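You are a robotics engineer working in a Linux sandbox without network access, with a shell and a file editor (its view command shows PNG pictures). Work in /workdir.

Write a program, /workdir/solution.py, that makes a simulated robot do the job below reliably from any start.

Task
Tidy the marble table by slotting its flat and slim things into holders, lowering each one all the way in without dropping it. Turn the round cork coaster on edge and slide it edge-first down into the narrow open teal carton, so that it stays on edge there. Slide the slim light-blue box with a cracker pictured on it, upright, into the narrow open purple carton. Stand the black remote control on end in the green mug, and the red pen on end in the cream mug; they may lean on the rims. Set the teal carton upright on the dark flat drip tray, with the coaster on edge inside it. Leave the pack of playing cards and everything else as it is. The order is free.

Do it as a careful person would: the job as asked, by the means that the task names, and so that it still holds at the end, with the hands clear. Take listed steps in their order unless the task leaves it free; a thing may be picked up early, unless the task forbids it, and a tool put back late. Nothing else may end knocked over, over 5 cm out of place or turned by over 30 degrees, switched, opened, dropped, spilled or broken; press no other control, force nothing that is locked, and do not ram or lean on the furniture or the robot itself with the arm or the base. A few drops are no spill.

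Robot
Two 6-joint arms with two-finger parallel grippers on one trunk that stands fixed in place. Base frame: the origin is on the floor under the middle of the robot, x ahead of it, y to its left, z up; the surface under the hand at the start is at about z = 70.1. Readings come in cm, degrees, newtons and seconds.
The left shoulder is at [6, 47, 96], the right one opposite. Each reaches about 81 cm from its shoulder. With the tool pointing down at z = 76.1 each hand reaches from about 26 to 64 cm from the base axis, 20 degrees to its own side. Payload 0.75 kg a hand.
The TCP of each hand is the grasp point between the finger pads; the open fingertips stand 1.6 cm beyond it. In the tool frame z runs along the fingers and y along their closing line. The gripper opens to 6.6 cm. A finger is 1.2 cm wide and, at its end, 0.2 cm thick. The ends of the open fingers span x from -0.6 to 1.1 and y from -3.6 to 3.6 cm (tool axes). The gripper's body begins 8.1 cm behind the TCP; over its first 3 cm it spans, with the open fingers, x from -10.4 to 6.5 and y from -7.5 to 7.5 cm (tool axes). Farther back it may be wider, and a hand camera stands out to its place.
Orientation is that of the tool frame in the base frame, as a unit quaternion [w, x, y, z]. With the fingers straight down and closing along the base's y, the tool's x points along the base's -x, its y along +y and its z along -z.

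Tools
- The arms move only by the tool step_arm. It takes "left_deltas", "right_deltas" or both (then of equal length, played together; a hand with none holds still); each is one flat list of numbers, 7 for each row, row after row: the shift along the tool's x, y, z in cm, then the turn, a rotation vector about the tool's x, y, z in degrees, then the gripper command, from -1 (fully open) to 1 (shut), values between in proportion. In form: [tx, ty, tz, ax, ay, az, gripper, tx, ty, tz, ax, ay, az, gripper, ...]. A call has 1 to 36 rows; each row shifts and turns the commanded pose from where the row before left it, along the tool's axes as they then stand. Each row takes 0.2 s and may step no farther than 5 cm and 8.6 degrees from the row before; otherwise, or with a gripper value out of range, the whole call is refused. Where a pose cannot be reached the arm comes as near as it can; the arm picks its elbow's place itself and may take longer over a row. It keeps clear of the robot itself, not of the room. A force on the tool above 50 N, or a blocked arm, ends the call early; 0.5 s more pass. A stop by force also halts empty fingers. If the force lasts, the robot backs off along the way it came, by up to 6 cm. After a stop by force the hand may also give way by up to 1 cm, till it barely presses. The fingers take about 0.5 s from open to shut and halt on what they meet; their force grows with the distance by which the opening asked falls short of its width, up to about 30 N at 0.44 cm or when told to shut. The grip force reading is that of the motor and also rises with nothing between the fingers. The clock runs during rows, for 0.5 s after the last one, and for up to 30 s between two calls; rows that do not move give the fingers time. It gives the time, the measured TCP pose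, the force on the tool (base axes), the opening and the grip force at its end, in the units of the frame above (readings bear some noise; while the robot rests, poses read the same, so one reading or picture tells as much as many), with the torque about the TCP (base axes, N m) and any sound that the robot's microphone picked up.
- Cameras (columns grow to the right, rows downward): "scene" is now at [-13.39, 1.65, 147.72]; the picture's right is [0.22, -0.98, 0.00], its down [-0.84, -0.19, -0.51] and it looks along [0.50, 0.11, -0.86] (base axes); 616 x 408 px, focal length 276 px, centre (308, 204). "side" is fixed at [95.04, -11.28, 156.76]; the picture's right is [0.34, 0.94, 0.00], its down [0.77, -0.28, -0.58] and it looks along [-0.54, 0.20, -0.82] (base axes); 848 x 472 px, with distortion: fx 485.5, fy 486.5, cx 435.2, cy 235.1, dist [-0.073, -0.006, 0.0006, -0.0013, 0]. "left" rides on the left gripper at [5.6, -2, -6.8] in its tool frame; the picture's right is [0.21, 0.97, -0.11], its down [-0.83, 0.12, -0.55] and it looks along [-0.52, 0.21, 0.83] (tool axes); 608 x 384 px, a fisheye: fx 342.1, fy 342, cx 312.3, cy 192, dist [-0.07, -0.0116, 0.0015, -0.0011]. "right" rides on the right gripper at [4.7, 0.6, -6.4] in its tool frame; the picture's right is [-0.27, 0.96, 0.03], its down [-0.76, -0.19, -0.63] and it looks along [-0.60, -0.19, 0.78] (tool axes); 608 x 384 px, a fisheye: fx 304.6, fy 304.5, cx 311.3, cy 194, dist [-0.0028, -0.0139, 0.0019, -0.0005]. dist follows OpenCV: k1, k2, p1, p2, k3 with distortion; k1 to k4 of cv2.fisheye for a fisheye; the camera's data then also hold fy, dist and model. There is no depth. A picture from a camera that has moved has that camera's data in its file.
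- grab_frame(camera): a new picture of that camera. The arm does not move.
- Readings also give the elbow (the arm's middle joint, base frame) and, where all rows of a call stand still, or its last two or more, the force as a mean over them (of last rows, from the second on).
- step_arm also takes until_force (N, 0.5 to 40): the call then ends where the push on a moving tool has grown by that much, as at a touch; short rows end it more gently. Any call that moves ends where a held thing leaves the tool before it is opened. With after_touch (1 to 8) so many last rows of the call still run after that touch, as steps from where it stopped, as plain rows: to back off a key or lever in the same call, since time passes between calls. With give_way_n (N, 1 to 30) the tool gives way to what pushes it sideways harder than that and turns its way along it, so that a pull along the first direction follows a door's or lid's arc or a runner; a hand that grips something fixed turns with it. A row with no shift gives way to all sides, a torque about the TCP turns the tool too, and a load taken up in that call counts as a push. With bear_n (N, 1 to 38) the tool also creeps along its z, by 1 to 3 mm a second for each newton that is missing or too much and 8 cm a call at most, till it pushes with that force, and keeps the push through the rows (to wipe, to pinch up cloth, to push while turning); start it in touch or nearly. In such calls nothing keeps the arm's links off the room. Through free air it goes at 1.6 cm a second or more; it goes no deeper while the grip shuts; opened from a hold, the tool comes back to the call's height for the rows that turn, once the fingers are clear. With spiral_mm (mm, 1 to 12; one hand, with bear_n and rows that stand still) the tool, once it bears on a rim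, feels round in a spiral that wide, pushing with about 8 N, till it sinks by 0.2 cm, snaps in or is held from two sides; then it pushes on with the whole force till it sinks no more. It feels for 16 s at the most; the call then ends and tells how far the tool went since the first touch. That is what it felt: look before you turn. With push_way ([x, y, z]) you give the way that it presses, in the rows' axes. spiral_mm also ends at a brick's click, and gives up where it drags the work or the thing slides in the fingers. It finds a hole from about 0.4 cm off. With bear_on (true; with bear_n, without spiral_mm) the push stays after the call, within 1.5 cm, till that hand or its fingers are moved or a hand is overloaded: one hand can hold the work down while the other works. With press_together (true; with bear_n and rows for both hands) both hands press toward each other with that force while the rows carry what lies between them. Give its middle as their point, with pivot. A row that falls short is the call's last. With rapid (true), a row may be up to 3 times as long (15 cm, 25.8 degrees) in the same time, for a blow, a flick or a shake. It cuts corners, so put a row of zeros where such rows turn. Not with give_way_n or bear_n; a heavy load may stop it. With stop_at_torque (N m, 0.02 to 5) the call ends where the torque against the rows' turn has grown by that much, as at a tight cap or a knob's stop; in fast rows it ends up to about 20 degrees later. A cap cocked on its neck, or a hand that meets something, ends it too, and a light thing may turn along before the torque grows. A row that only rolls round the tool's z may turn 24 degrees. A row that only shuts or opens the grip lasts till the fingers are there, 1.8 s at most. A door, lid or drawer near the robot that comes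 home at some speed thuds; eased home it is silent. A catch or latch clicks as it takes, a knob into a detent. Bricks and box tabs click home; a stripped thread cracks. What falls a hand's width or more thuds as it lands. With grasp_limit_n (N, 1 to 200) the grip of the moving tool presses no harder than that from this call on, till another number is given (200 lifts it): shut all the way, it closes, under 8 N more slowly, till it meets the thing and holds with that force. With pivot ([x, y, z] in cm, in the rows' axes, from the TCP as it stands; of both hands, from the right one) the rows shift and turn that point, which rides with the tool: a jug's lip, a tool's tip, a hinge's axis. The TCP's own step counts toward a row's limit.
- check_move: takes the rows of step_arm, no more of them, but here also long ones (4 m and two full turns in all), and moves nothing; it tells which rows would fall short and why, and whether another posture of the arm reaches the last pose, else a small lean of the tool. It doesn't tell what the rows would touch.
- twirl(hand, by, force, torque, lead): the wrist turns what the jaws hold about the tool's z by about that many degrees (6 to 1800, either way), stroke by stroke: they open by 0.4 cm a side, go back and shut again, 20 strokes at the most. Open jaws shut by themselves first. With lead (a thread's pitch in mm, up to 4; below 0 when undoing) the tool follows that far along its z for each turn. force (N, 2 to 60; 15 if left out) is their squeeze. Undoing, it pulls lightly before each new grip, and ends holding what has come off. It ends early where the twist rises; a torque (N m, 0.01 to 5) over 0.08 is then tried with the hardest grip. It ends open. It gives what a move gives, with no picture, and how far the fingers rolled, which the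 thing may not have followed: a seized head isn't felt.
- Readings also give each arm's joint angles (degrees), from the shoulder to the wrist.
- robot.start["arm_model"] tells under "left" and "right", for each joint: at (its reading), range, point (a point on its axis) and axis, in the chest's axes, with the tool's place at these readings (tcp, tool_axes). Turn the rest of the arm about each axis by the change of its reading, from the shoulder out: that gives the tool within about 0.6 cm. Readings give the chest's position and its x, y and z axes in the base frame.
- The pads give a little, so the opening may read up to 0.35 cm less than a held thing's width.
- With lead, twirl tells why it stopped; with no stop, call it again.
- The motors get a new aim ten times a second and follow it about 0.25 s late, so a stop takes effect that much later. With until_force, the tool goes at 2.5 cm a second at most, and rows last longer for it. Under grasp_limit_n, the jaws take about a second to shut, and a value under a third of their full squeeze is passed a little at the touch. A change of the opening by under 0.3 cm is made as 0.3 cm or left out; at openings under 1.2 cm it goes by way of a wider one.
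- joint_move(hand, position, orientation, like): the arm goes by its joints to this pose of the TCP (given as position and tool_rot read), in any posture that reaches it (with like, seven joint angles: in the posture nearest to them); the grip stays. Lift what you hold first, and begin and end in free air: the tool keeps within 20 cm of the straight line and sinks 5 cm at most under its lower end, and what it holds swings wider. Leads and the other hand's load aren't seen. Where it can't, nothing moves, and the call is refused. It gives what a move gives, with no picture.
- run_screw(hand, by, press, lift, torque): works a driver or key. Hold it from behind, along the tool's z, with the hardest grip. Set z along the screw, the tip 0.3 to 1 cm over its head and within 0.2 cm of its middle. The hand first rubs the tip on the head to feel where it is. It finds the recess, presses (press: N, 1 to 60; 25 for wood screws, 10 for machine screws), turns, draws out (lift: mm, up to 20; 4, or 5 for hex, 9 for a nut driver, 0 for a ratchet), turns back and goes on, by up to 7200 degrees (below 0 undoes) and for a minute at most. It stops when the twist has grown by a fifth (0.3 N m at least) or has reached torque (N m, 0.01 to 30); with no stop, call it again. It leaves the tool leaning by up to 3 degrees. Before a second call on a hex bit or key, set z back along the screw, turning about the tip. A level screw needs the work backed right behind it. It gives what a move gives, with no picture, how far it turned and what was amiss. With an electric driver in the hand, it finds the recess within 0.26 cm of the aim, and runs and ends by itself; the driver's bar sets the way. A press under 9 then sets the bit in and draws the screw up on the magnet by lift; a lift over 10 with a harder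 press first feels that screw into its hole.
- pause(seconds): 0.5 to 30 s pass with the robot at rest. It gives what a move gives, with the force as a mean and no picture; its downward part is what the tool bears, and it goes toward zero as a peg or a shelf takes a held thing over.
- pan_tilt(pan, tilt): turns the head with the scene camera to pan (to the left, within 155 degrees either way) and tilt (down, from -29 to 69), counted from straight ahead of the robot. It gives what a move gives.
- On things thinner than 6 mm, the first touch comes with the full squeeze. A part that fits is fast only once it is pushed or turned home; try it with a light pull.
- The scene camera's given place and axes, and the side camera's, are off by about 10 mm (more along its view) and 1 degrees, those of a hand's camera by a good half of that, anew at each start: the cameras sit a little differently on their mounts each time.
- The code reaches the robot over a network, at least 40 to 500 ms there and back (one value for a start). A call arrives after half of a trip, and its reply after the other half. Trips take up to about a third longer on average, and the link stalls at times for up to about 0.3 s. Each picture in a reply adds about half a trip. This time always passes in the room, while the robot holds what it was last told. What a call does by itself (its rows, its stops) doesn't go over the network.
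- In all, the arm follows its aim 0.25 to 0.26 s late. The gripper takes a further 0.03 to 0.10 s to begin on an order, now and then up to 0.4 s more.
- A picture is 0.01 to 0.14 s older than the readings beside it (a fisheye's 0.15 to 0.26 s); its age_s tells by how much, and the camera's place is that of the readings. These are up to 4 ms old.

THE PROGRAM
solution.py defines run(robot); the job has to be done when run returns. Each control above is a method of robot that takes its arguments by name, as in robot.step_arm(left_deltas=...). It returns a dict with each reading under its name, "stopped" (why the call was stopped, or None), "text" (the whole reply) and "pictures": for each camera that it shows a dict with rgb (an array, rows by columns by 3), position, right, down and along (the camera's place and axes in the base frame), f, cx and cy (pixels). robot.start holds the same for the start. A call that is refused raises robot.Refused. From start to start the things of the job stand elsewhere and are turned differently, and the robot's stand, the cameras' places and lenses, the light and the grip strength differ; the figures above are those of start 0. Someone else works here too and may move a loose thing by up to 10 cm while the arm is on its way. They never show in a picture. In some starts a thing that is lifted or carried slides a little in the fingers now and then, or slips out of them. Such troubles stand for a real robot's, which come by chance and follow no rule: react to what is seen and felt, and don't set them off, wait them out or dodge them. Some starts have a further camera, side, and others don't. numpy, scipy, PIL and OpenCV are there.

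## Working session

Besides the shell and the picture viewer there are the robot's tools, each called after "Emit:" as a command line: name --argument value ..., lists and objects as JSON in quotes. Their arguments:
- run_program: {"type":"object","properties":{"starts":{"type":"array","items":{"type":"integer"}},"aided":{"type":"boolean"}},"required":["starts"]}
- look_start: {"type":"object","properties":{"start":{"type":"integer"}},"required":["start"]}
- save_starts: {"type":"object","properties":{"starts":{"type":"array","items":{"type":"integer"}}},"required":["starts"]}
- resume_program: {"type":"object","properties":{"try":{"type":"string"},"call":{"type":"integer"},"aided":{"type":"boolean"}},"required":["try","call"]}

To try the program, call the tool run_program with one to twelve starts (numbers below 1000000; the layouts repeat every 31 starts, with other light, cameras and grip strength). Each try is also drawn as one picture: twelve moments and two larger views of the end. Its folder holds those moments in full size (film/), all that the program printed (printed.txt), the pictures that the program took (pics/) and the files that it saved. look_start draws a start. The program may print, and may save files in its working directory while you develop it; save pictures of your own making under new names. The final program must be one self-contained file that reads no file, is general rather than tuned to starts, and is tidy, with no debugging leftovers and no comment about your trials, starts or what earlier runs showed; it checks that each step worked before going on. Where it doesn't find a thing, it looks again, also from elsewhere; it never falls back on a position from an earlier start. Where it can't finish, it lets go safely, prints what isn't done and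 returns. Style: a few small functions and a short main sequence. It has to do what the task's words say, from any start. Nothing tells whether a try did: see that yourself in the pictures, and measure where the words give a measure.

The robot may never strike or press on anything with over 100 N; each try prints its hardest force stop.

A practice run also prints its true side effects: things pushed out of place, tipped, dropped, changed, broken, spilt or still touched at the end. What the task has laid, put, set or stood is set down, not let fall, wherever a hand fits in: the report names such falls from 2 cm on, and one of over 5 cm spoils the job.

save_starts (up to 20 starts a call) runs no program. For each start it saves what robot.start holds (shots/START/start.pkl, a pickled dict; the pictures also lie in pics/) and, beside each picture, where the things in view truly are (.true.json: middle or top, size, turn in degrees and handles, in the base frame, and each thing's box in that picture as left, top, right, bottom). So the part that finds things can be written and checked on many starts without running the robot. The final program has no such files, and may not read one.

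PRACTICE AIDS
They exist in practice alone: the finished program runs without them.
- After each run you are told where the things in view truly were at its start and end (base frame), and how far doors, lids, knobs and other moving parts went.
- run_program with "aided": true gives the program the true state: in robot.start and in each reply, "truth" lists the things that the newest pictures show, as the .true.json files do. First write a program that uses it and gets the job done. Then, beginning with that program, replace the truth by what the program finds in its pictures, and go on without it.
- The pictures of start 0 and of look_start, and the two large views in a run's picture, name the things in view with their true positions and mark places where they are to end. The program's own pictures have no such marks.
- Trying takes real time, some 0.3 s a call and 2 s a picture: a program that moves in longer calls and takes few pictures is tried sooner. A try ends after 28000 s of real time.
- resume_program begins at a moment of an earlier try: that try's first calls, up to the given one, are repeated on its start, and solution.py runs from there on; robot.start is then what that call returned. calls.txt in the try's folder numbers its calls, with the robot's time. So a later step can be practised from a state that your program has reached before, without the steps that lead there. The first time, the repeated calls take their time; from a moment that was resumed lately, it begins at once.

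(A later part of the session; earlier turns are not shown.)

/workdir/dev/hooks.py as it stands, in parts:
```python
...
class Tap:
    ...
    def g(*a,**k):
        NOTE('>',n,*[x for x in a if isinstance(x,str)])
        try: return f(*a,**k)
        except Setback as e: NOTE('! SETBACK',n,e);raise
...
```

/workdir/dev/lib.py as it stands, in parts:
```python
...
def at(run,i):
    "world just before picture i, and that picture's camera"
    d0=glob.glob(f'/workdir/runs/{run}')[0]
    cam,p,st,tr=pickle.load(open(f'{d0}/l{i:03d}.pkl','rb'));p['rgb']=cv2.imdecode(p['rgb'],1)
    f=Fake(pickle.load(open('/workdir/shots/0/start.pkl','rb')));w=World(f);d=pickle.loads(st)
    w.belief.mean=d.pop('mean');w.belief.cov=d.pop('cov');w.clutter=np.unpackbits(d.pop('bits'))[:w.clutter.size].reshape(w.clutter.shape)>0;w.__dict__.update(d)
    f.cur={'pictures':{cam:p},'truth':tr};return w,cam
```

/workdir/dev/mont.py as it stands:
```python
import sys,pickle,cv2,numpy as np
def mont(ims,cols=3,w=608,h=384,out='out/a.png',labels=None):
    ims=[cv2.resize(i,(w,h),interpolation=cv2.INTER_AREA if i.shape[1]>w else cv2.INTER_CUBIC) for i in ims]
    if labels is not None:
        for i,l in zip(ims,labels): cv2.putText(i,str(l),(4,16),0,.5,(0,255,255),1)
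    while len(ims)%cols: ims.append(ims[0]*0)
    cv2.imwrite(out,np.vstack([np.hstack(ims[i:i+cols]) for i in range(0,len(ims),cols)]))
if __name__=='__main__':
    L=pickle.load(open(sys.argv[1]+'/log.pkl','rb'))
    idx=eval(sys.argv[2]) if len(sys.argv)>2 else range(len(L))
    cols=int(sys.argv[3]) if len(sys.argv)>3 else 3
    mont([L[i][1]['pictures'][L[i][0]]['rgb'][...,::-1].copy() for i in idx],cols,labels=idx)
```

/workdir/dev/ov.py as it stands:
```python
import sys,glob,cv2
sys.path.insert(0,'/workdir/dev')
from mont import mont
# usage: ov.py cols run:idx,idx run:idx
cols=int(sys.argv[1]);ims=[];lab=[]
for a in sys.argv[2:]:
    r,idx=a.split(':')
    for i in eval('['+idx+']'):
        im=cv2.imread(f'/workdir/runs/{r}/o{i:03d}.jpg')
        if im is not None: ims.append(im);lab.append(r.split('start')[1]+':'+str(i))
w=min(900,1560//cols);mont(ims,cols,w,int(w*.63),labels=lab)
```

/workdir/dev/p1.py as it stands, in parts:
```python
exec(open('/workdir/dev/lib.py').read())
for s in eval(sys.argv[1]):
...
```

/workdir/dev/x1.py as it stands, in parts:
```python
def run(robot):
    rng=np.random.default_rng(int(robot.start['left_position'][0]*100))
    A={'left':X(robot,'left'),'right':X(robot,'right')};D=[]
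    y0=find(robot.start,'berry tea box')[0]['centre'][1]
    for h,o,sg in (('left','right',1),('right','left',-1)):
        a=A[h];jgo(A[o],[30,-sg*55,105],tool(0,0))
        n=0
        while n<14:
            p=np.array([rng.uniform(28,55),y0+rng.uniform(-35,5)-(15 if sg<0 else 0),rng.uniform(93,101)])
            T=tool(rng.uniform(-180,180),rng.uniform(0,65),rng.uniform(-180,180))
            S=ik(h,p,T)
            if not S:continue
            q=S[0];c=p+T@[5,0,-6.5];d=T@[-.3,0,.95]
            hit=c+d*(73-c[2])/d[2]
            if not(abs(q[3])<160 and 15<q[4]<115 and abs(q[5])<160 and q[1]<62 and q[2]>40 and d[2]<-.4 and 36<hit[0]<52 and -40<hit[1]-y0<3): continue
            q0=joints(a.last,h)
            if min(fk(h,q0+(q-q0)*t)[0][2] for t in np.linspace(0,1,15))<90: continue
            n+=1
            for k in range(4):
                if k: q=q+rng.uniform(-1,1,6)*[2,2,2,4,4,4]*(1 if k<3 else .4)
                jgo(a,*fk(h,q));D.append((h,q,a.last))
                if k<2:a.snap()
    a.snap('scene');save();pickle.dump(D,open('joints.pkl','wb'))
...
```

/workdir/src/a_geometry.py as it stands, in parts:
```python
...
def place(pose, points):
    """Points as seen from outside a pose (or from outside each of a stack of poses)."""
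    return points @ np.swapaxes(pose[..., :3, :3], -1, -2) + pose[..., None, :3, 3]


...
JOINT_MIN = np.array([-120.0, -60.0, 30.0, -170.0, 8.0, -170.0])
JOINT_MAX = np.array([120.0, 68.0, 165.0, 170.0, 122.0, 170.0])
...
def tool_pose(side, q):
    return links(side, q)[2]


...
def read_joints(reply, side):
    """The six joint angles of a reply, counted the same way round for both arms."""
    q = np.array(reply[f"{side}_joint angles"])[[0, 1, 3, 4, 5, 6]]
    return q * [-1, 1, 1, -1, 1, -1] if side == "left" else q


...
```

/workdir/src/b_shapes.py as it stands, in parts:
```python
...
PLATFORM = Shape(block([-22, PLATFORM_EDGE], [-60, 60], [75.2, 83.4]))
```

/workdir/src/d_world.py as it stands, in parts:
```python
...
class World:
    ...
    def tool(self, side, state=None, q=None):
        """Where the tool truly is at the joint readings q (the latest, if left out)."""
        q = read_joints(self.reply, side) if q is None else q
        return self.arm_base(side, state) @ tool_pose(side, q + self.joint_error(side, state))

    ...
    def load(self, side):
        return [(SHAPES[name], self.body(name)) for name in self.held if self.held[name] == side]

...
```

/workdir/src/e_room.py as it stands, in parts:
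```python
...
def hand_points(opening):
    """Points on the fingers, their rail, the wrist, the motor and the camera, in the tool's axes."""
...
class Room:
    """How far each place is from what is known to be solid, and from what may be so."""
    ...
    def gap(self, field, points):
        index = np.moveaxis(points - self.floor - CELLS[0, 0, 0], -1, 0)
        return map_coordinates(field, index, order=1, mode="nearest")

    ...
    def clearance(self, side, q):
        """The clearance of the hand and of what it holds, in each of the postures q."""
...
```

```bash
cd /workdir && export OMP_NUM_THREADS=1 && python3 dev/ov.py 2 035_start128:79,81,82,83 && cat dev/lib.py | head -40; grep -n "pen" runs/035_start128/printed.txt | head
```

```text
import sys,pickle,glob,json,time; sys.path.insert(0,'/workdir/dev')
from mont import mont
for f in sorted(glob.glob('/workdir/src/*.py')): exec(compile(open(f).read(),f,'exec'))
exec(open('/workdir/dev/truth.py').read())
def layout(s):
    from summ import truth
    th=[]
    for k in [s]*(s<40)+[s%31,s%31+31]:
        if k<40: th=list(truth(k).values())+th
    return th
class Fake:
    def __init__(s,start): s.start=start; s.cur=start
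    def grab_frame(s,camera): return s.cur
def load_world(path):
    d=pickle.load(open(path,'rb'));w=World(Fake(pickle.load(open('/workdir/shots/0/start.pkl','rb'))))
    w.belief.mean=d.pop('mean');w.belief.cov=d.pop('cov');w.__dict__.update(d);return w
def heightmap(w,things=()):
    h=np.minimum(((Room(w).doubtful<0)*CELLS[...,2]).max(-1),11);im=cv2.applyColorMap((h*22).astype(np.uint8),cv2.COLORMAP_VIRIDIS);im=cv2.resize(im[::-1,::-1],None,fx=4,fy=4,interpolation=0)
    px=lambda p:(int((95-p[1])*4+2),int((89-p[0])*4+2))
    for n in w.known:
        for p in place(w.body(n),SHAPES[n].edges[0][::3]): cv2.circle(im,px(p),0,(255,255,255))
    for t in things:
        if t['name']=='embossed glass': cv2.circle(im,px(t['centre']),16,(0,0,255))
        if t['name']=='mug' and 'centre' in t: d=turn(Z,t['yaw'])[:3,0];cv2.line(im,px(t['centre']+2*d),px(t['centre']+5.9*d),(0,0,255))
    return im

def replay(d,n=None):
    st,L=pickle.load(open(d+'/log.pkl','rb'));f=Fake(st);w=World(f)
    for c,r,l in L[:n]: f.cur=r;w.reply=l;w.look(c)
    return w
def true_world(s):
    st=pickle.load(open(f'shots/{s}/start.pkl','rb'));th=layout(s);TP=true_poses(th);w=World(Fake(st))
    tops=[t['top'] for t in th if t['name']=='mug' and 'top' in t];c=[t for t in th if t['name']=='pack of cards'][0]
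    z=TP['purple carton'][0][2,3]
    if 'green mug' not in TP:
        ms=tops+[np.array(t['centre'])-1.8*turn(Z,t['yaw'])[:3,0] for t in th if t['name']=='mug' and 'centre' in t]
        ms=sorted([m for m in ms if norm(np.subtract(m,c['centre'])[:2])>4],key=lambda m:m[0]+m[1]);TP['green mug']=(shift(*ms[0][:2],z),1);TP['cream mug']=(shift(*ms[-1][:2],z),1)
    w.belief.mean[w.belief.slots['table']]=z-TABLE_HEIGHT
    for n,(P,k) in TP.items():
        P=P.copy();P[2,3]=z+(7.5 if n=='coaster' else 0);w.put(n,P,UNPLACED);w.belief.mean[w.belief.slots[n,'size']]=k-1
1:Setback: the fingers missed the pen.
```

View /workdir/out/a.png

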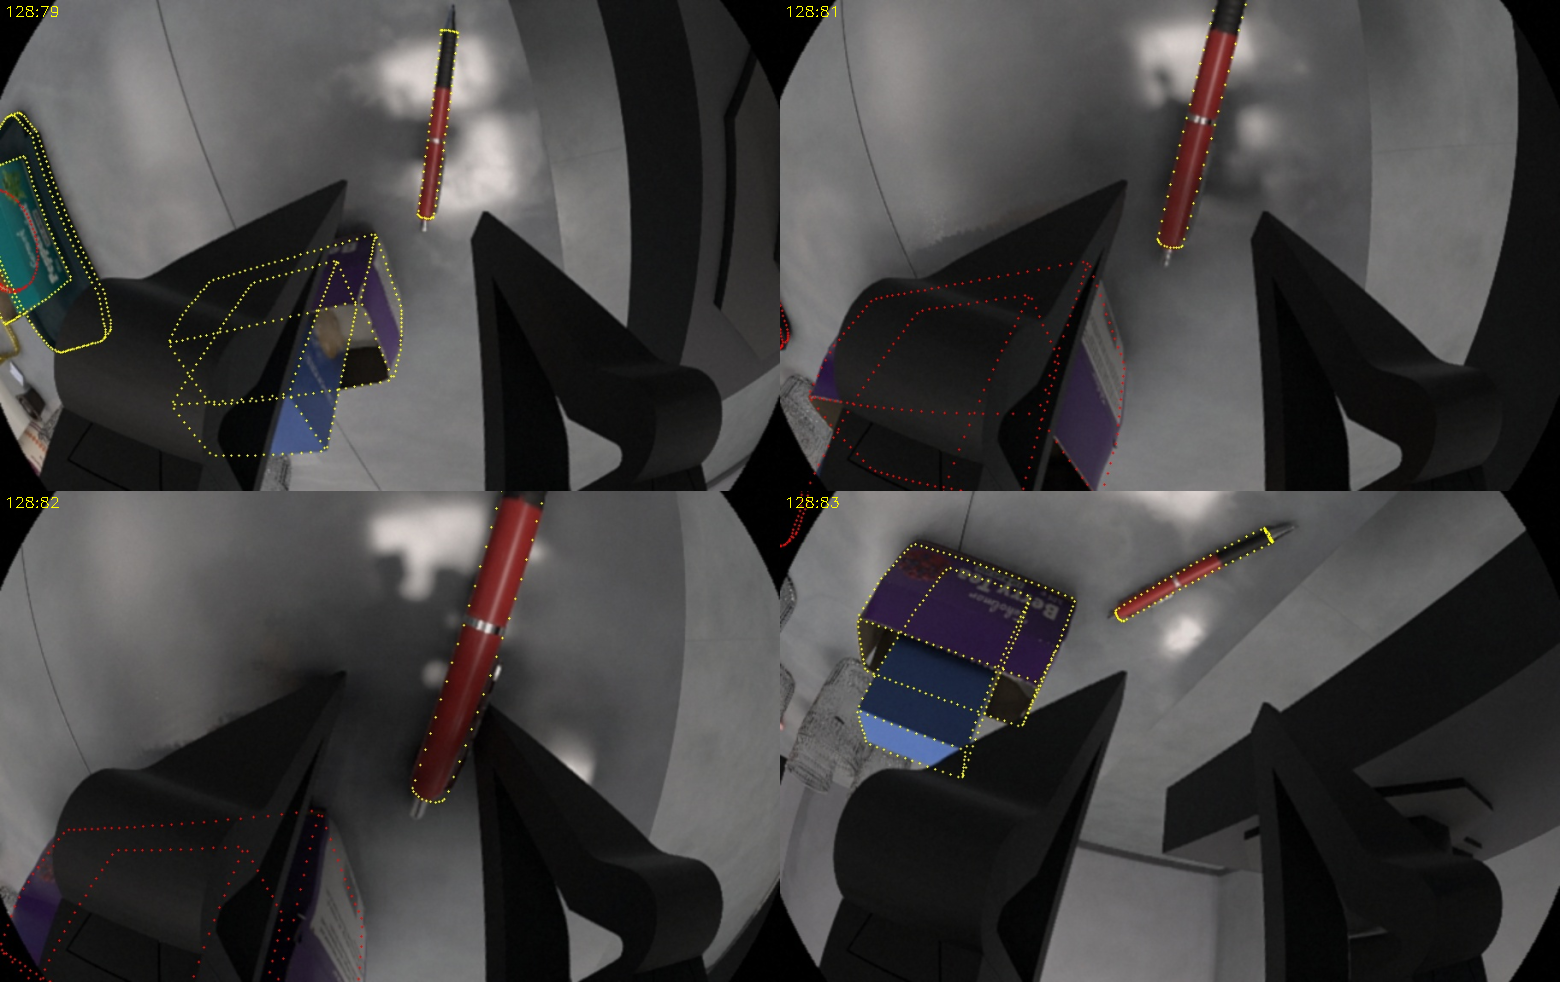

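```bash
cd /workdir && export OMP_NUM_THREADS=1 && cat > /tmp/a.py <<'E'
exec(open('/workdir/dev/lib.py').read())
for i in (81,82,83):
    w,c=at('035_start128',i)
    r=w.reply
    print(i,r['left_joint angles'],r['left_position'],r['left_force'],r['left_elbow']);print(r['text'][:300].replace('\n',' | '))
    q=read_joints(r,'left');print(Room(w,'pen').clearance('left',q[None]))
    c,p,st,tr=pickle.load(open(f'runs/035_start128/l{i:03d}.pkl','rb'));print([t for t in tr if 'pen' in t['name']])
E
python3 /tmp/a.py | cut -c1-420; cat src/e_room.py
```

```text
81 [-7.3, 10.3, 0.0, 146.5, 19.9, 28.4, 43.2] [27.99, 46.56, 77.2] [3.2, 1.1, 8.1] [17.19, 48.41, 124.41]
time_s: 457.6 | left_position: [27.99, 46.56, 77.2] | left_tool_rot: [-0.066, -0.561, 0.823, -0.057] | left_force: [3.2, 1.1, 8.1] | left_moment: [-0.12, 0.38, -0.08] | left_width: 3.56 | left_grip_force: 0.1 | left_joint angles: [-7.3, 10.3, 0.0, 146.5, 19.9, 28.4, 43.2] | left_elbow: [17.19, 48.41, 124.41] | right_
[1.78]
[{'name': 'pen', 'centre': [26.5, 42.7, 71.9], 'size': [14.2, 1.2, 1.0], 'yaw': -112.0, 'tilt': 0, 'foot_top_z': [71.4, 72.4]}]
82 [-7.0, 21.4, 0.0, 144.8, 29.3, 18.3, 33.1] [29.09, 46.76, 72.92] [-8.0, 0.3, 16.2] [22.39, 49.0, 121.81]
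time_s: 461.9 | left_position: [29.09, 46.76, 72.92] | left_tool_rot: [-0.052, -0.56, 0.825, -0.06] | left_force: [-8.0, 0.3, 16.2] | left_moment: [-0.11, 0.49, -0.13] | left_width: 3.6 | left_grip_force: 1.4 | left_joint angles: [-7.0, 21.4, 0.0, 144.8, 29.3, 18.3, 33.1] | left_elbow: [22.39, 49.0, 121.81] | right_p
[0.33]
[{'name': 'pen', 'centre': [26.5, 42.7, 71.8], 'size': [14.2, 1.2, 1.0], 'yaw': -113.0, 'tilt': 18, 'foot_top_z': [71.2, 72.5]}]
83 [30.7, 0.4, 0.0, 128.6, -12.1, 64.2, 146.5] [29.54, 37.43, 87.94] [-9.5, 6.4, -1.0] [11.31, 43.9, 125.99]
time_s: 481.9 | left_position: [29.54, 37.43, 87.94] | left_tool_rot: [-0.086, 0.807, -0.572, -0.117] | left_force: [-9.5, 6.4, -1.0] | left_moment: [-0.35, -0.28, -0.05] | left_width: 3.6 | left_grip_force: 0.1 | left_joint angles: [30.7, 0.4, 0.0, 128.6, -12.1, 64.2, 146.5] | left_elbow: [11.31, 43.9, 125.99] | rig
[7.76]
[{'name': 'pen', 'centre': [26.5, 42.7, 71.8], 'size': [14.2, 1.2, 1.0], 'yaw': -114.0, 'tilt': 18, 'foot_top_z': [71.2, 72.5]}]
# ---------------------------------------------------------------- room to move

ARMS_APART = 21.0


def lattice(xs, ys, zs, pitch):
    """Points that fill a box."""
    return block(*(np.linspace(a, b, int(np.ceil(abs(b - a) / pitch)) + 1) for a, b in (xs, ys, zs)))


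def hand_points(opening):
    """Points on the fingers, their rail, the wrist, the motor and the camera, in the tool's axes."""
    sections = [(1.6, -0.3, 0.8, 0.2), (-0.7, -1.3, 1.4, 1.2), (-3, -2.3, 2.0, 2.1),
                (-5, -2.6, 2.7, 2.6)]
    fingers = [block([x0, x1], [-opening / 2 - thickness, opening / 2 + thickness], [z])
               for z, x0, x1, thickness in sections]
    return np.vstack([*fingers, lattice([-1.9, 1.9], [-7.5, 7.5], [-8.1, -10.5], 3.8),
                      lattice([-3.2, 3.2], [-3.2, 3.2], [-8.1, -22.5], 7.2),
                      lattice([-11, -6], [-2.3, 2.3], [-9.0, -13.6], 5),
                      block([6.4], [-2.3, 2.3], [-6.6, -9.5])])


def squeeze(room, least, ample):
    """A cost that is 0 with ample room, rises to 1 at the least room and is endless below."""
    return np.where(room < least, np.inf, np.clip((ample - room) / (ample - least), 0, 1)**2)


def strain(q):
    """The cost of postures: near joint limits, or with the camera bracket near the forearm."""
    q = np.nan_to_num(q)
    bracket = np.maximum(104 - q[..., 4], 140 - np.abs(q[..., 5]))
    return squeeze(np.minimum(joint_room(q), bracket), 0, 12) + squeeze(q[..., 4], 8, 30)


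def overhang(points, margin=1.8):
    """How far points must go forward before they can rise past the robot's platform."""
    below = points[points[:, Z] < PLATFORM.corners[:, Z].max()]
    level = below * [1, 1, 0] + PLATFORM.middle * [0, 0, 1]
    return np.max(margin - below[PLATFORM.gap(level) < margin, X] + PLATFORM_EDGE, initial=0)


def skeleton(side, q):
    """Points along the forearm and the hand."""
    elbow, wrist, tool = (link[..., :3, 3] for link in links(side, q))
    return np.concatenate([np.linspace(elbow, wrist, 5, axis=-2), np.linspace(wrist, tool, 4, axis=-2)], -2)


class Room:
    """How far each place is from what is known to be solid, and from what may be so."""

    def __init__(self, world, *without):
        self.world, self.floor = world, np.array([0, 0, world.table()])
        nodes = CELLS + self.floor
        solid = PLATFORM.gap(nodes)
        for name in set(world.known) - set(world.held) - world.lost - set(without):
            near = np.abs(nodes - world.middle(name)).max(-1) < SHAPES[name].size.max() / 2 + 6
            gap = SHAPES[name].gap(place(inv(world.body(name)), nodes[near]))
            solid[near] = np.minimum(solid[near], gap)
        overhung = np.minimum.accumulate(solid[..., ::-1], axis=-1)[..., ::-1]
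        self.solid = np.minimum(overhung, CELLS[..., Z] + 0.4)
        taken = gaussian_filter(world.clutter.astype(np.float32), 0.9) > 0.38
        taken |= (CELLS[..., X] > 83) & (CELLS[..., Z] < 28)
        self.doubtful = distance_transform_edt(~taken) - distance_transform_edt(taken)

    def gap(self, field, points):
        index = np.moveaxis(points - self.floor - CELLS[0, 0, 0], -1, 0)
        return map_coordinates(field, index, order=1, mode="nearest")

    def in_sight(self, points, eyes):
        """For each eye and point, whether nothing stands between them."""
        rays, field = unit(eyes[:, None] - points), np.minimum(self.solid, self.doubtful)
        return np.all([self.gap(field, points + far * rays) > 0 for far in range(4, 17, 3)], axis=0)

    def clearance(self, side, q):
        """The clearance of the hand and of what it holds, in each of the postures q."""
        world = self.world
        points = [hand_points(world.reply[f"{side}_width"])]
        points += [place(inv(world.tool(side)) @ body, shape.edges[0][::4])
                   for shape, body in world.load(side)]
        points = place(world.tool(side, q=q), np.vstack(points))
        other = skeleton(OTHER[side], read_joints(world.reply, OTHER[side]))
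        apart = norm(skeleton(side, q)[..., None, :] - other, axis=-1).min((-1, -2)) - ARMS_APART
        return np.minimum(self.gap(np.minimum(self.solid, self.doubtful), points).min(-1), apart)

    def crowding(self, points, allowance=0.0):
        """The cost of having each set of points where it is."""
        solid, doubtful = ((self.gap(field, points) + allowance).min(-1)
                           for field in (self.solid, self.doubtful))
        return 2 * squeeze(solid, 0.7, 2.3) + np.maximum(2 - doubtful, 0)**2

    def cost(self, side, tools, opening, back, rise):
        """The cost of tool poses that are left by backing off or by rising."""
        tools = np.array([tools, tools @ shift(z=-back), shift(z=rise) @ tools])
        q = self.world.joints(side, tools)
        cost = np.where(np.ptp(q, axis=0).max(-1) < 70, strain(q).max(0), np.inf)
        points, able = hand_points(opening), np.flatnonzero(np.isfinite(cost))
        fingertips = 0.42 * np.maximum(points[:, Z] + 3.5, 0)
        for some in np.array_split(able, len(able) // 2000 + 1):
            placed = place(tools.reshape(3, -1, 4, 4)[:2 if back else 1, some], points)
            as_read = place(tool_pose(side, q[0].reshape(-1, 6)[some]), points)
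            cost.flat[some] += self.crowding(placed, fingertips).max(0)
            cost.flat[some] += 6 * np.maximum(0.8 - PLATFORM.gap(as_read).min(-1), 0)
        return cost
```

```bash
cd /workdir && cat src/g_plan.py
```

```text
# ---------------------------------------------------------------- choosing grasps and goals

# For each thing: the opening to take it with, the grip force (N), the width that the shut
# fingers read, and how far it is lowered into its holder.
Job = namedtuple("Job", "opening force width depth")
JOBS = {
    "teal carton": Job(3.6, 10, 0.25, 2.5),
    "coaster": Job(4.0, 25, 0.5, 7.2),
    "cracker box": Job(OPEN, 4, 3.75, 7.2),
    "remote": Job(OPEN, 30, 4.5, 8.8),
    "pen": Job(3.6, 20, 0.9, 8.8),
}
Plan = namedtuple("Plan", "cost side approach hold goal")
Push = namedtuple("Push", "cost side approach end outcome")
FROM_ABOVE = turn(Y, 180) @ shift(-0.27, 0, -1.6)
CARTON_FLOOR, MUG_FLOOR, TRAY_FLOOR = 0.3, 0.7, 0.3
LIFT, BACK_OFF, PUSH = 13.0, 4.0, 4.5
RELAY_COST, PUSH_COST = 2.5, 2.0


def choices(*options):
    """Every combination of the options, as one array for each of them."""
    return np.array(list(product(*options)), float).T


def upright_grasps(x, y, z, pitches):
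    """Holds with the fingertips at these places and the pads along the thing's length."""
    x, y, pitch, flip = choices(x, y, pitches, [0, 180])
    tips = shift(x, y, z + 0.5 * np.abs(np.sin(np.radians(pitch))))
    return tips, turn(Y, pitch) @ turn(Z, flip) @ FROM_ABOVE, x, pitch


def rim_grasps(world):
    """Holds on the coaster's faces, where it overhangs the carton that it lies on."""
    carton = inv(world.pose("coaster")) @ world.pose("purple carton")
    side, heading, flip = choices([0, 180], range(-60, 61, 15), [0, 180])
    walls = carton @ turn(Z, side) @ shift(y=3.1 * world.size("purple carton"))
    tips = walls @ shift(inv(walls)[:, X, 3], 0.5 * np.abs(np.sin(np.radians(heading))))
    tips[:, Z, 3] = SHAPES["coaster"].middle[Z]
    bite = 4.8 * world.size("coaster") - norm(tips[:, :2, 3], axis=1)
    return (tips @ turn(Z, heading), turn(X, -90) @ turn(Z, flip) @ FROM_ABOVE,
            2 * squeeze(bite, 0.7, 1.9))


def grasps(world, name):
    """Tool poses in the thing's axes: the holds, for each hold the slightly askew poses from which
    the closing fingers pull the thing into it, and the costs of those."""
    size, askew, extra = world.size(name), np.eye(4)[None], np.zeros(1)
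    if name == "coaster":
        tips, hands, cost = rim_grasps(world)
        askew, extra = turn(X, [17, 23, 30, 37]), np.array([0, 0.1, 0.4, 1.2])
    elif name == "teal carton":
        tips, hands, x, pitch = upright_grasps([-2, 0, 2], [-2.8 * size, 2.8 * size],
                                               CARTON_HEIGHT * size - 2.4, range(-45, 46, 15))
        slant = np.radians(pitch)
        to_end_wall = 6.2 - np.abs(x + 2.2 * np.tan(slant)) - 1.5 / np.cos(slant)
        cost = squeeze(to_end_wall, 0.8, 2) + 0.1 * np.abs(x) + (pitch / 80)**2
    elif name == "cracker box":
        tips, hands, x, pitch = upright_grasps([0], [0], 12.5 * size - 3, range(-60, 61, 15))
        cost = (pitch / 80)**2
    elif name == "pen":
        tips, hands, x, pitch = upright_grasps([-4.6, -3.3, 3.3, 4.6], [0], -0.15, range(-48, 49, 12))
        cost = (pitch / 120)**2 + (x / 8)**2
        askew, extra = askew_poses(name, [0, -20, 20], [0, -9, 9, -17, 17])
    else:
        tips, hands, x, pitch = upright_grasps([-4.5, -2.5, 2.5, 4.5], [0], 0.1, range(-48, 49, 12))
        cost = (pitch / 120)**2 + (x / 6)**2
        askew, extra = askew_poses(name, [0], [0, -6, 6, -11, 11])
    holds, palm = tips @ hands, hand_points(0)
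    palm = place(holds, palm[palm[:, Z] < -5.5]) / size
    cost = cost + squeeze(SHAPES[name].gap(palm).min(-1), 0.3, 1.2)
    return holds, tips[:, None] @ askew @ hands[:, None], cost[:, None] + extra


def askew_poses(name, yaws, rolls):
    """Turns of the open hand that leave its lower fingertip at the same height, and their costs."""
    yaw, roll = choices(yaws, rolls)
    raised = shift(z=JOBS[name].opening / 2 * np.abs(np.sin(np.radians(roll))))
    cost = np.abs(yaw) / 40 + 1.4 * (roll / max(rolls))**2
    return raised @ turn(Z, yaw) @ turn(X, roll), cost


def seats(world, name):
    """Poses in its holder's axes in which a thing is all the way in, and their costs.
    The coaster is propped against a wall, so that it cannot topple."""
    size, shape = world.size(name), SHAPES[name]
    centred = shift(*-size * shape.middle)
    if name == "teal carton":
        x, y, yaw = choices(np.arange(-3, 3.1, 1.5), np.arange(-3, 3.1, 1.5), range(0, 360, 12))
        poses = shift(x, y, TRAY_FLOOR) @ turn(Z, yaw)
        to_rim = ([11.3, 6.9] - np.abs(place(poses, size * shape.corners)[..., :2])).min((1, 2))
        return poses[to_rim > 0.3], 1.5 * squeeze(to_rim[to_rim > 0.3], 0.3, 2.5)
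    if name == "cracker box":
        x, yaw = choices([-1.7, 0, 1.7], [0, 180])
        return shift(x, 0, CARTON_FLOOR) @ turn(Z, yaw), 0.2 * np.abs(x)
    if name == "coaster":
        wall, face, spin = choices([-1, 1], [-90, 90], range(0, 360, 10))
        propped = shift(0, wall, CARTON_FLOOR) @ turn(X, -8.5 * wall) @ shift(z=4.8 * size)
        poses = propped @ turn(X, face) @ turn(Z, spin) @ centred
        return poses, np.zeros(len(poses))
    most, length = (20, 14.2) if name == "pen" else (10, 17.5)
    yaw, lean, end = choices(range(0, 360, 15), np.linspace(-most, most, 5), [-1, 1])
    foot = turn(Z, yaw) @ shift(-4.4 * np.tan(np.radians(lean)), 0, MUG_FLOOR)
    standing = turn(Y, lean + 90 * end) @ shift(-end * length / 2, 0, -shape.middle[Z])
    return foot @ standing, 0.8 * (lean / most)**2


def taking_cost(room, name, side, tools):
    back = BACK_OFF if name == "coaster" else 0
    return room.cost(side, tools, JOBS[name].opening, back, LIFT)


def setting_cost(room, name, side, tools):
    """The fingers stay above the holder's rim, and the hand's camera is best on top."""
    rim = place(room.world.body(HOLDER[name]), SHAPES[HOLDER[name]].corners)[:, Z].max()
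    sunk = squeeze((tools @ shift(z=1.6))[..., Z, 3] - rim, -1.0, 0.8)
    blind = np.clip(-tools[..., Z, X], 0, 0.4)
    return sunk + blind + room.cost(side, tools, JOBS[name].opening, BACK_OFF, JOBS[name].depth + 5)


def ways_to_take(world, room, name, side):
    """For each hold: the hold, the best pose to close the fingers in, and its cost, which is
    higher where the hand is turned as in a grasp that has missed."""
    holds, approaches, cost = grasps(world, name)
    cost = cost + taking_cost(room, name, side, world.pose(name) @ approaches)
    for missed in world.missed[name]:
        cost += norm((approaches - missed)[..., :3, :3], axis=(-1, -2)) < 0.4
    return holds, approaches[range(len(holds)), cost.argmin(1)], cost.min(1)


def goals_for(world, room, name):
    """Where a thing may end; the carton goes where the coaster can still be slotted into it."""
    poses, cost = seats(world, name)
    poses = world.pose(HOLDER[name]) @ poses
    if name == "teal carton" and {"coaster", "purple carton"} <= set(world.known) - set(world.inside):
        onward = []
        for side in SHOULDER:
            holds, _, taking = ways_to_take(world, Room(world, "coaster"), "coaster", side)
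            tools = poses[:, None] @ seats(world, "coaster")[0] @ holds[taking.argmin()]
            onward.append(min(taking.min(), 6) + setting_cost(room, "coaster", side, tools).min(1))
        cost = cost + np.minimum(np.min(onward, axis=0), 12)
    return poses, cost


def lying_cost(world, room, name, poses):
    """The cost of having a thing on the table in these poses, near to or on top of others."""
    outline = place(poses, SHAPES[name].points[::8] * [1.15, 1, 0] + [0, 0, 2])
    gaps = [SHAPES[other].gap(place(inv(world.body(other)), outline - [0, 0, 1.5])).min(-1)
            for other in world.known if other != name]
    return room.crowding(outline) + squeeze(np.min(gaps, axis=0), 0.5, 3)


def free_spots(world, room, name):
    """The freest poses for a thing on the part of the table that the other things stand round."""
    middles = np.array([world.middle(other)[:2] for other in world.known])
    x, y, yaw = choices(range(26, 58, 4), range(-60, 61, 4), range(0, 360, 20))
    among = Delaunay(middles).find_simplex(np.c_[x, y]) >= 0
    poses = (shift(x, y, world.table()) @ turn(Z, yaw))[among]
    cost = lying_cost(world, room, name, poses)
    return poses[cost <= cost.min() + 0.1]


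def cheapest(ways, goals, setting):
    plans = []
    for side, (holds, approaches, taking) in ways.items():
        total = taking + setting[side]
        goal, hold = np.unravel_index(total.argmin(), total.shape)
        plans.append(Plan(total.min(), side, approaches[hold], holds[hold], goals[goal]))
    return min(plans, key=lambda plan: plan.cost)


def relay_plan(world, room, name, ways, setting):
    """Set a thing down where either hand can take it better."""
    spots, holds = free_spots(world, room, name), ways["left"][0]
    taking = {side: taking_cost(room, name, side, spots[:, None] @ holds) for side in ways}
    onward = np.min([taking[side] + setting[side].min(0) for side in ways], axis=(0, 2))
    cost = RELAY_COST + 1.5 * onward + lying_cost(world, room, name, spots)
    return cheapest(ways, spots, {side: taking[side] + cost[:, None] for side in ways})


def pushes(shape):
    """Places to push at on a slab's sides and corners, as poses whose y is the way of the push,
    and the moves of the slab that come of them."""
    (length, width, _), gyration = shape.size, 0.26 * shape.size[X]
    places = np.r_[shift(length * np.array([-0.34, -0.2, 0, 0.2, 0.34]), -width / 2),
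                   shift(length * np.array([-0.47, 0.47]), -0.43 * width) @ turn(Z, [-32, 32])]
    places = np.r_[places, turn(Z, 180) @ places]
    lever = -inv(places)[:, X, 3] / gyration
    moved = (PUSH - 1) / (1 + lever**2)
    x, y = moved * places[:, :2, Y].T
    return places, shift(x, y) @ turn(Z, np.degrees(moved * lever / gyration))


def push_plan(world, room, name, setting):
    """Push a flat thing sideways with the shut fingers, to where there is room to grasp it."""
    places, moves = pushes(SHAPES[name])
    outcomes, (_, approaches, cost) = world.pose(name) @ moves, grasps(world, name)
    onward = np.min([taking_cost(room, name, side, outcomes[:, None, None] @ approaches)
                     + cost + setting[side].min(0)[:, None] for side in SHOULDER], axis=(0, 2, 3))
    behind, heading, tilt, spin = choices([0.9, 1.7], range(0, 360, 30), [15, 25, 35, 45],
                                          range(0, 360, 20))
    hands = shift(0, -behind, 0.7) @ turn(Z, heading) @ turn(Y, tilt) @ turn(Z, spin) @ FROM_ABOVE
    starts, ends = places[:, None] @ hands, places[:, None] @ shift(y=PUSH) @ hands
    fingers = np.vstack([finger.edges[0][::3] for finger in FINGERS.values()])
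    gaps = np.array([SHAPES[name].gap(place(tools, fingers[fingers[:, Z] > -1])).min(-1) for tools in starts])
    cost = ((PUSH_COST + onward.clip(max=30) + lying_cost(world, room, name, outcomes))[:, None]
            + (tilt / 45)**2 + 6 * squeeze(gaps, -0.3, 0.5))
    plans = []
    for side in SHOULDER:
        total = cost + np.max([room.cost(side, world.pose(name) @ tools, 0, 0, LIFT)
                               for tools in (starts, ends)], axis=0)
        best = np.unravel_index(total.argmin(), total.shape)
        plans.append(Push(total.min(), side, starts[best], ends[best], outcomes[best[0]]))
    return min(plans, key=lambda plan: plan.cost)


def make_plan(world, name):
    """The best next move for a thing: a push, a plan that sets it down on the table at a goal,
    or a plan without a goal, which takes it straight to its holder."""
    room = Room(world, name)
    ways = {side: ways_to_take(world, room, name, side) for side in SHOULDER}
    holds, (goals, cost) = ways["left"][0], goals_for(world, room, name)
    setting = {side: cost[:, None] + setting_cost(room, name, side, goals[:, None] @ holds)
               for side in SHOULDER}
    plans = [cheapest(ways, goals, setting)._replace(goal=None)]
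    if plans[0].cost > RELAY_COST + 1 and name in ("cracker box", "remote", "pen"):
        plans.append(relay_plan(world, room, name, ways, setting))
    if plans[0].cost > PUSH_COST + 1 and name == "remote":
        plans.append(push_plan(world, room, name, setting))
    return min(plans, key=lambda plan: plan.cost)
```

```bash
cd /workdir && export OMP_NUM_THREADS=1 && cat > /tmp/a.py <<'E'
exec(open('/workdir/dev/lib.py').read())
w,c=at('035_start128',82)
print(w.reply['text'][-600:])
print(JOINT_MIN,JOINT_MAX)
q=read_joints(w.reply,'left')
P=place(tool_pose('left',q),hand_points(3.6));print(PLATFORM.gap(P).min())
P=place(w.tool('left'),hand_points(3.6));print(PLATFORM.gap(P).min())
E
python3 /tmp/a.py | cut -c1-420; grep -n "" runs/035_start128/calls.txt | awk -F'[: ]' '{print}' | grep -E " 4(5[5-9]|6[0-9])\." | cut -c1-250 | head -20; cat src/a_geometry.py | sed -n 60,119p
```

```text
force: 1.4
left_joint angles: [-7.0, 21.4, 0.0, 144.8, 29.3, 18.3, 33.1]
left_elbow: [22.39, 49.0, 121.81]
right_position: [24.9, -69.9, 108.97]
right_tool_rot: [0.033, 0.421, 0.906, -0.014]
right_force: [8.8, -9.0, 5.3]
right_moment: [-0.18, -0.1, 0.03]
right_width: 6.6
right_grip_force: 0.0
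right_joint angles: [-50.6, -14.2, 0.0, 99.7, 0.2, 90.5, -0.9]
right_elbow: [4.99, -45.8, 126.51]
left joints allow a turn about the tool's z of: [210.0, -140.0]
chest position: [-0.02, -0.02, 95.99]
chest axes: [[1.0, 0.0, 0.0001], [0.0, 1.0, 0.0001], [-0.0001, -0.0001, 1.0]]
head pan, tilt: [10.1, 52.0]
[-120.  -60.   30. -170.    8. -170.] [120.  68. 165. 170. 122. 170.]
3.597501416721176
3.218392283783487
210:210 455.2 s step_arm
211:211 455.3 s grab_frame
212:212 457.6 s step_arm
213:213 457.8 s grab_frame
214:214 459.6 s step_arm
215:215 461.9 s step_arm
216:216 462.1 s grab_frame
217:217 468.5 s step_arm
218:218 469.5 s step_arm

def wrap(angle):
    return (angle + 180) % 360 - 180


SHOULDER = {"left": np.array([6.0, 47.0, 96.0]), "right": np.array([6.0, -47.0, 96.0])}
OTHER = {"left": "right", "right": "left"}
UPPER_ARM, ELBOW_OFFSET, FOREARM, HAND = 30.0, 6.0, 30.0, 20.0
JOINT_MIN = np.array([-120.0, -60.0, 30.0, -170.0, 8.0, -170.0])
JOINT_MAX = np.array([120.0, 68.0, 165.0, 170.0, 122.0, 170.0])


def links(side, q):
    """Poses of the elbow, the wrist and the tool for joint angles q."""
    q = np.moveaxis(np.asarray(q), -1, 0)
    elbow = (shift(*SHOULDER[side]) @ turn(Z, q[0]) @ turn(Y, q[1])
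             @ shift(ELBOW_OFFSET, 0, UPPER_ARM) @ turn(Y, q[2]))
    wrist = elbow @ shift(z=FOREARM) @ turn(Z, q[3]) @ turn(Y, q[4])
    return elbow, wrist, wrist @ turn(Z, q[5]) @ shift(z=HAND)


def tool_pose(side, q):
    return links(side, q)[2]


def joints_for(side, pose):
    """Joint angles (elbow up, wrist bent forward) for tool poses; NaN beyond reach."""
    w = pose[..., :3, 3] - HAND * pose[..., :3, Z] - SHOULDER[side]
    span, upper = norm(w, axis=-1), np.hypot(UPPER_ARM, ELBOW_OFFSET)
    waist = np.degrees(np.arctan2(w[..., Y], w[..., X]))
    slope = np.arccos(w[..., Z] / span)
    with np.errstate(invalid="ignore"):
        rise = np.arccos((upper**2 + span**2 - FOREARM**2) / (2 * upper * span))
        drop = np.arccos((FOREARM**2 + span**2 - upper**2) / (2 * FOREARM * span))
        shoulder = np.degrees(slope - rise - np.arctan2(ELBOW_OFFSET, UPPER_ARM))
        pitch = np.degrees(slope + drop)
        m = turn(Y, -pitch) @ turn(Z, -waist) @ pose
        wrist = np.degrees([np.arctan2(m[..., Y, Z], m[..., X, Z]),
                            np.arccos(np.clip(m[..., Z, Z], -1, 1)),
                            np.arctan2(m[..., Z, Y], -m[..., Z, X])])
    return np.stack([waist, shoulder, pitch - shoulder, *wrist], axis=-1)


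def joint_room(q):
    """Degrees left to the nearest joint limit; negative where the posture cannot be taken."""
    return np.nan_to_num(np.minimum(q - JOINT_MIN, JOINT_MAX - q).min(-1), nan=-99.0)


def read_joints(reply, side):
    """The six joint angles of a reply, counted the same way round for both arms."""
    q = np.array(reply[f"{side}_joint angles"])[[0, 1, 3, 4, 5, 6]]
    return q * [-1, 1, 1, -1, 1, -1] if side == "left" else q


def read_pose(reply, side):
    pose = shift(*reply[f"{side}_position"])
    pose[:3, :3] = Rotation.from_quat(np.roll(reply[f"{side}_tool_rot"], -1)).as_matrix()
    return pose
```

```bash
cd /workdir && cat > dev/g11.py <<'E'
# miss at the bottom of each grasp
import re,glob,sys,os,numpy as np,collections
S=collections.defaultdict(list)
for d in sorted(sum((glob.glob('/workdir/runs/'+p) for p in sys.argv[1].split(',')),[])):
    if not os.path.exists(d+'/notes.txt'): continue
    txt=open(d+'/notes.txt').read()
    for part in txt.split('> pick ')[1:]:
        N=part.split('\n')[0].strip();part=re.split(r'\n[>!]',part)[0]
        m=re.findall(r'move . (\d+) to .*\n(?:  pic.*\n)+confirm '+N+r' \w+ \[.*?\] \[(.*?)\]',part)
        m=[x for x in m if int(x[0])>=7]
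        if not m: continue
        v=np.array(m[-1][1].split(),float);S[N].append((os.path.basename(d),v))
for N,L in S.items():
    V=np.array([v for _,v in L]);print(N,len(L),'rms',np.sqrt((V**2).mean(0)).round(2))
    for d,v in L:
        if abs(v[1])>0.5 or abs(v[0])>0.7 or abs(v[2])>0.7: print('    ',d,v)
E
python3 dev/g11.py '02[4-9]*,03*' | head -50
```

```text
teal carton 32 rms [0.14 0.1  0.11 0.27 0.22 0.3 ]
coaster 32 rms [0.14 0.14 0.15 0.24 0.23 0.35]
cracker box 36 rms [0.1  0.11 0.12 0.21 0.25 0.31]
remote 31 rms [0.14 0.18 0.15 0.25 0.28 0.34]
pen 34 rms [0.17 0.24 0.27 0.36 0.28 0.27]
     035_start128 [ 0.4  1.1  0.2 -1.3  0.6  0.1]
```

```bash
cd /workdir && export OMP_NUM_THREADS=1 && cat > dev/g12.py <<'E'
# platform gap at each picture, with the arm's miss
exec(open('/workdir/dev/lib.py').read())
import os,re
for d in sorted(sum((glob.glob('/workdir/runs/'+p) for p in sys.argv[1].split(',')),[])):
    if not os.path.exists(d+'/notes.txt'): continue
    txt=open(d+'/notes.txt').read()
    for s,q,miss,wd in re.findall(r'move (.) \d+ to \[(.*?)\] miss \[(.*?)\] w (\S+)',txt):
        side={'l':'left','r':'right'}[s];q=np.array(q.split(),float)
        H=hand_points(float(wd));g=PLATFORM.gap(place(tool_pose(side,q),H))
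        if g.min()<3.2: print(os.path.basename(d),s,q,'gap %.1f'%g.min(),H[g.argmin()].round(1),'miss',miss,wd)
E
python3 dev/g12.py '02*,03*' | head -60
```

```text
020_start104 l [-63.  58.  70.  40. 105. 124.] gap 2.5 [-11.    2.3 -13.6] miss  0.07 -0.11  0.07 3.97
020_start104 l [-63.  58.  70.  40. 105. 124.] gap 2.5 [-11.    2.3 -13.6] miss -0.   -0.05 -0.22 3.97
020_start104 l [-63.  58.  70.  40. 105. 124.] gap 2.5 [-11.    2.3 -13.6] miss -0.03 -0.1  -0.14 3.97
020_start104 l [-63.  58.  70.  40. 105. 124.] gap 2.5 [-11.    2.3 -13.6] miss -0.06  0.06  0.05 3.97
020_start104 l [-63.  58.  70.  40. 105. 124.] gap 2.5 [-11.    2.3 -13.6] miss 0.07 0.1  0.11 3.97
020_start104 l [-63.  58.  70.  40. 105. 124.] gap 2.5 [-11.    2.3 -13.6] miss  0.17 -0.12  0.26 3.97
020_start104 l [-63.  58.  70.  40. 105. 124.] gap 2.5 [-11.    2.3 -13.6] miss -0.01 -0.05 -0.1  3.97
020_start104 l [-63.  58.  70.  40. 105. 124.] gap 2.5 [-11.    2.3 -13.6] miss -0.08  0.1  -0.12 3.97
020_start104 l [-56.  32.  96. -52.  64. 141.] gap 0.9 [ 0.8 -0.2  1.6] miss 0.05 0.02 0.2  0.0
020_start104 l [-55.  37.  97. -54.  60. 146.] gap 0.9 [-0.3 -0.2  1.6] miss  0.08  0.05 -0.18 0.0
020_start104 l [-55.  43.  96. -56.  57. 151.] gap 1.0 [-0.3 -0.2  1.6] miss  0.01 -0.07  0.   0.0
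020_start104 l [-55.  32.  96. -52.  64. 141.] gap 1.3 [-0.3 -0.2  1.6] miss -0.11  0.07 -0.09 0.0
020_start104 r [  46.   21.  117.   45.   67. -134.] gap 0.3 [0.8 0.2 1.6] miss 0.47 0.57 0.26 0.0
020_start104 r [  46.   28.  117.   48.   62. -140.] gap -0.3 [-0.3  0.2  1.6] miss -0.01  0.12  3.64 0.0
020_start104 r [  45.   35.  116.   51.   58. -145.] gap 0.4 [-0.3  0.2  1.6] miss 0.16 0.28 1.69 0.0
020_start104 r [  45.   35.  116.   51.   58. -145.] gap 0.4 [-0.3  0.2  1.6] miss 0.45 0.47 1.76 0.0
020_start104 r [  45.   35.  116.   50.   58. -145.] gap 0.4 [-0.3  0.2  1.6] miss 0.46 0.55 1.79 0.0
020_start104 r [  45.   35.  116.   51.   58. -145.] gap 0.4 [-0.3  0.2  1.6] miss 0.58 0.64 1.78 0.0
020_start104 r [  45.   35.  116.   51.   59. -144.] gap 0.1 [-0.3  0.2  1.6] miss -0.21 -0.29  1.33 0.0
020_start104 r [  45.   35.  116.   51.   59. -144.] gap 0.1 [-0.3  0.2  1.6] miss 0.58 0.54 1.67 0.0
020_start104 r [  45.   35.  116.   51.   59. -144.] gap 0.1 [-0.3  0.2  1.6] miss 0.56 0.54 1.69 0.0
020_start104 r [  45.   35.  116.   51.   59. -144.] gap 0.1 [-0.3  0.2  1.6] miss 0.39 0.53 1.66 0.0
020_start104 r [  45.   35.  116.   50.   59. -144.] gap 0.1 [-0.3  0.2  1.6] miss 0.39 0.53 1.68 0.0
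020_start104 r [  45.   35.  116.   50.   59. -144.] gap 0.1 [-0.3  0.2  1.6] miss 0.4  0.54 1.68 0.0
020_start104 r [  45.   35.  116.   50.   59. -144.] gap 0.1 [-0.3  0.2  1.6] miss 0.45 0.52 1.68 0.0
020_start104 r [  45.   35.  116.   50.   59. -144.] gap 0.1 [-0.3  0.2  1.6] miss 0.45 0.52 1.68 0.0
020_start104 r [  45.   35.  116.   50.   59. -144.] gap 0.1 [-0.3  0.2  1.6] miss 0.49 0.55 1.71 0.0
020_start104 r [  45.   35.  116.   50.   59. -144.] gap 0.1 [-0.3  0.2  1.6] miss 0.46 0.52 1.7  0.0
020_start104 r [  45.   35.  116.   50.   59. -144.] gap 0.1 [-0.3  0.2  1.6] miss 0.46 0.52 1.7  0.0
020_start104 r [  45.   35.  116.   50.   59. -144.] gap 0.1 [-0.3  0.2  1.6] miss 0.46 0.52 1.7  0.0
020_start104 r [  45.   42.  114.   53.   56. -150.] gap 0.9 [-2.3  2.1 -3. ] miss 0.58 0.35 2.09 0.0
020_start104 r [  45.   21.  117.   46.   67. -133.] gap 0.8 [0.8 0.2 1.6] miss 0.53 0.37 3.68 0.0
020_start104 r [  45.   21.  116.   45.   68. -134.] gap 1.0 [0.8 0.2 1.6] miss 0.74 1.07 2.37 0.0
020_start104 r [  45.   28.  117.   48.   63. -139.] gap -0.0 [-0.3  0.2  1.6] miss -0.33 -0.03  3.84 0.0
020_start104 r [  45.   35.  116.   50.   59. -144.] gap 0.1 [-0.3  0.2  1.6] miss -0.29  0.05  6.21 0.0
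020_start104 r [  45.   35.  116.   50.   59. -144.] gap 0.1 [-0.3  0.2  1.6] miss 0.4  0.66 6.22 0.0
020_start104 r [  45.   35.  116.   50.   59. -144.] gap 0.1 [-0.3  0.2  1.6] miss 0.48 0.66 6.23 0.0
020_start104 r [  45.   35.  116.   50.   59. -144.] gap 0.1 [-0.3  0.2  1.6] miss 0.48 0.66 6.23 0.0
020_start104 r [  45.   21.  116.   45.   68. -133.] gap 1.0 [0.8 0.2 1.6] miss 0.78 0.97 6.38 0.0
020_start104 r [  45.   21.  116.   45.   68. -133.] gap 1.0 [0.8 0.2 1.6] miss 0.1  0.51 6.29 0.0
020_start104 r [  45.   28.  117.   48.   63. -139.] gap -0.0 [-0.3  0.2  1.6] miss -0.47 -0.24  6.08 0.0
020_start104 r [  45.   35.  116.   50.   59. -144.] gap 0.1 [-0.3  0.2  1.6] miss -0.27  0.01  6.22 0.0
020_start104 r [  45.   35.  116.   50.   59. -144.] gap 0.1 [-0.3  0.2  1.6] miss 0.27 0.43 6.23 0.0
020_start104 r [  45.   35.  116.   50.   59. -144.] gap 0.1 [-0.3  0.2  1.6] miss 0.53 0.66 6.31 0.0
020_start104 r [  45.   35.  116.   50.   59. -144.] gap 0.1 [-0.3  0.2  1.6] miss 0.55 0.93 6.32 0.0
020_start104 r [  45.   35.  116.   50.   59. -144.] gap 0.1 [-0.3  0.2  1.6] miss -0.29  0.14  7.73 0.0
020_start104 r [  45.   35.  116.   50.   59. -144.] gap 0.1 [-0.3  0.2  1.6] miss 0.18 0.49 7.69 0.0
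020_start104 r [  45.   35.  116.   50.   59. -144.] gap 0.1 [-0.3  0.2  1.6] miss 0.45 0.72 7.7  0.0
020_start104 r [  45.   35.  116.   50.   59. -144.] gap 0.1 [-0.3  0.2  1.6] miss 0.5  0.73 7.71 0.0
020_start104 r [  45.   35.  116.   50.   59. -144.] gap 0.1 [-0.3  0.2  1.6] miss 0.67 0.62 7.81 0.0
020_start104 r [  45.   35.  116.   50.   59. -144.] gap 0.1 [-0.3  0.2  1.6] miss -0.04 -0.04  7.39 0.0
020_start104 r [  45.   35.  116.   50.   59. -144.] gap 0.1 [-0.3  0.2  1.6] miss 1.04 1.3  7.96 0.0
020_start104 r [  45.   35.  116.   50.   59. -144.] gap 0.1 [-0.3  0.2  1.6] miss 0.24 0.46 7.43 0.0
020_start104 r [  45.   35.  116.   50.   59. -144.] gap 0.1 [-0.3  0.2  1.6] miss 0.6  0.76 7.92 0.0
020_start104 r [  45.   35.  116.   50.   59. -144.] gap 0.1 [-0.3  0.2  1.6] miss 0.43 0.63 7.81 0.0
020_start104 r [  45.   35.  116.   50.   59. -144.] gap 0.1 [-0.3  0.2  1.6] miss 0.33 0.56 7.77 0.0
020_start104 r [  45.   35.  116.   50.   59. -144.] gap 0.1 [-0.3  0.2  1.6] miss 0.33 0.56 7.77 0.0
020_start104 r [  45.   42.  114.   53.   56. -150.] gap 0.9 [-2.3  2.1 -3. ] miss 0.63 0.85 7.79 0.0
020_start104 r [  45.   21.  116.   46.   68. -133.] gap 0.9 [0.8 0.2 1.6] miss 0.77 1.16 7.87 0.0
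020_start104 r [  46.   21.  116.   46.   67. -134.] gap 0.7 [0.8 0.2 1.6] miss 0.8  1.39 8.08 0.0Traceback (most recent call last):
  File "/workdir/dev/g12.py", line 10, in <module>
    if g.min()<3.2: print(os.path.basename(d),s,q,'gap %.1f'%g.min(),H[g.argmin()].round(1),'miss',miss,wd)
                    ~~~~~^^^^^^^^^^^^^^^^^^^^^^^^^^^^^^^^^^^^^^^^^^^^^^^^^^^^^^^^^^^^^^^^^^^^^^^^^^^^^^^^^^
BrokenPipeError: [Errno 32] Broken pipe
```

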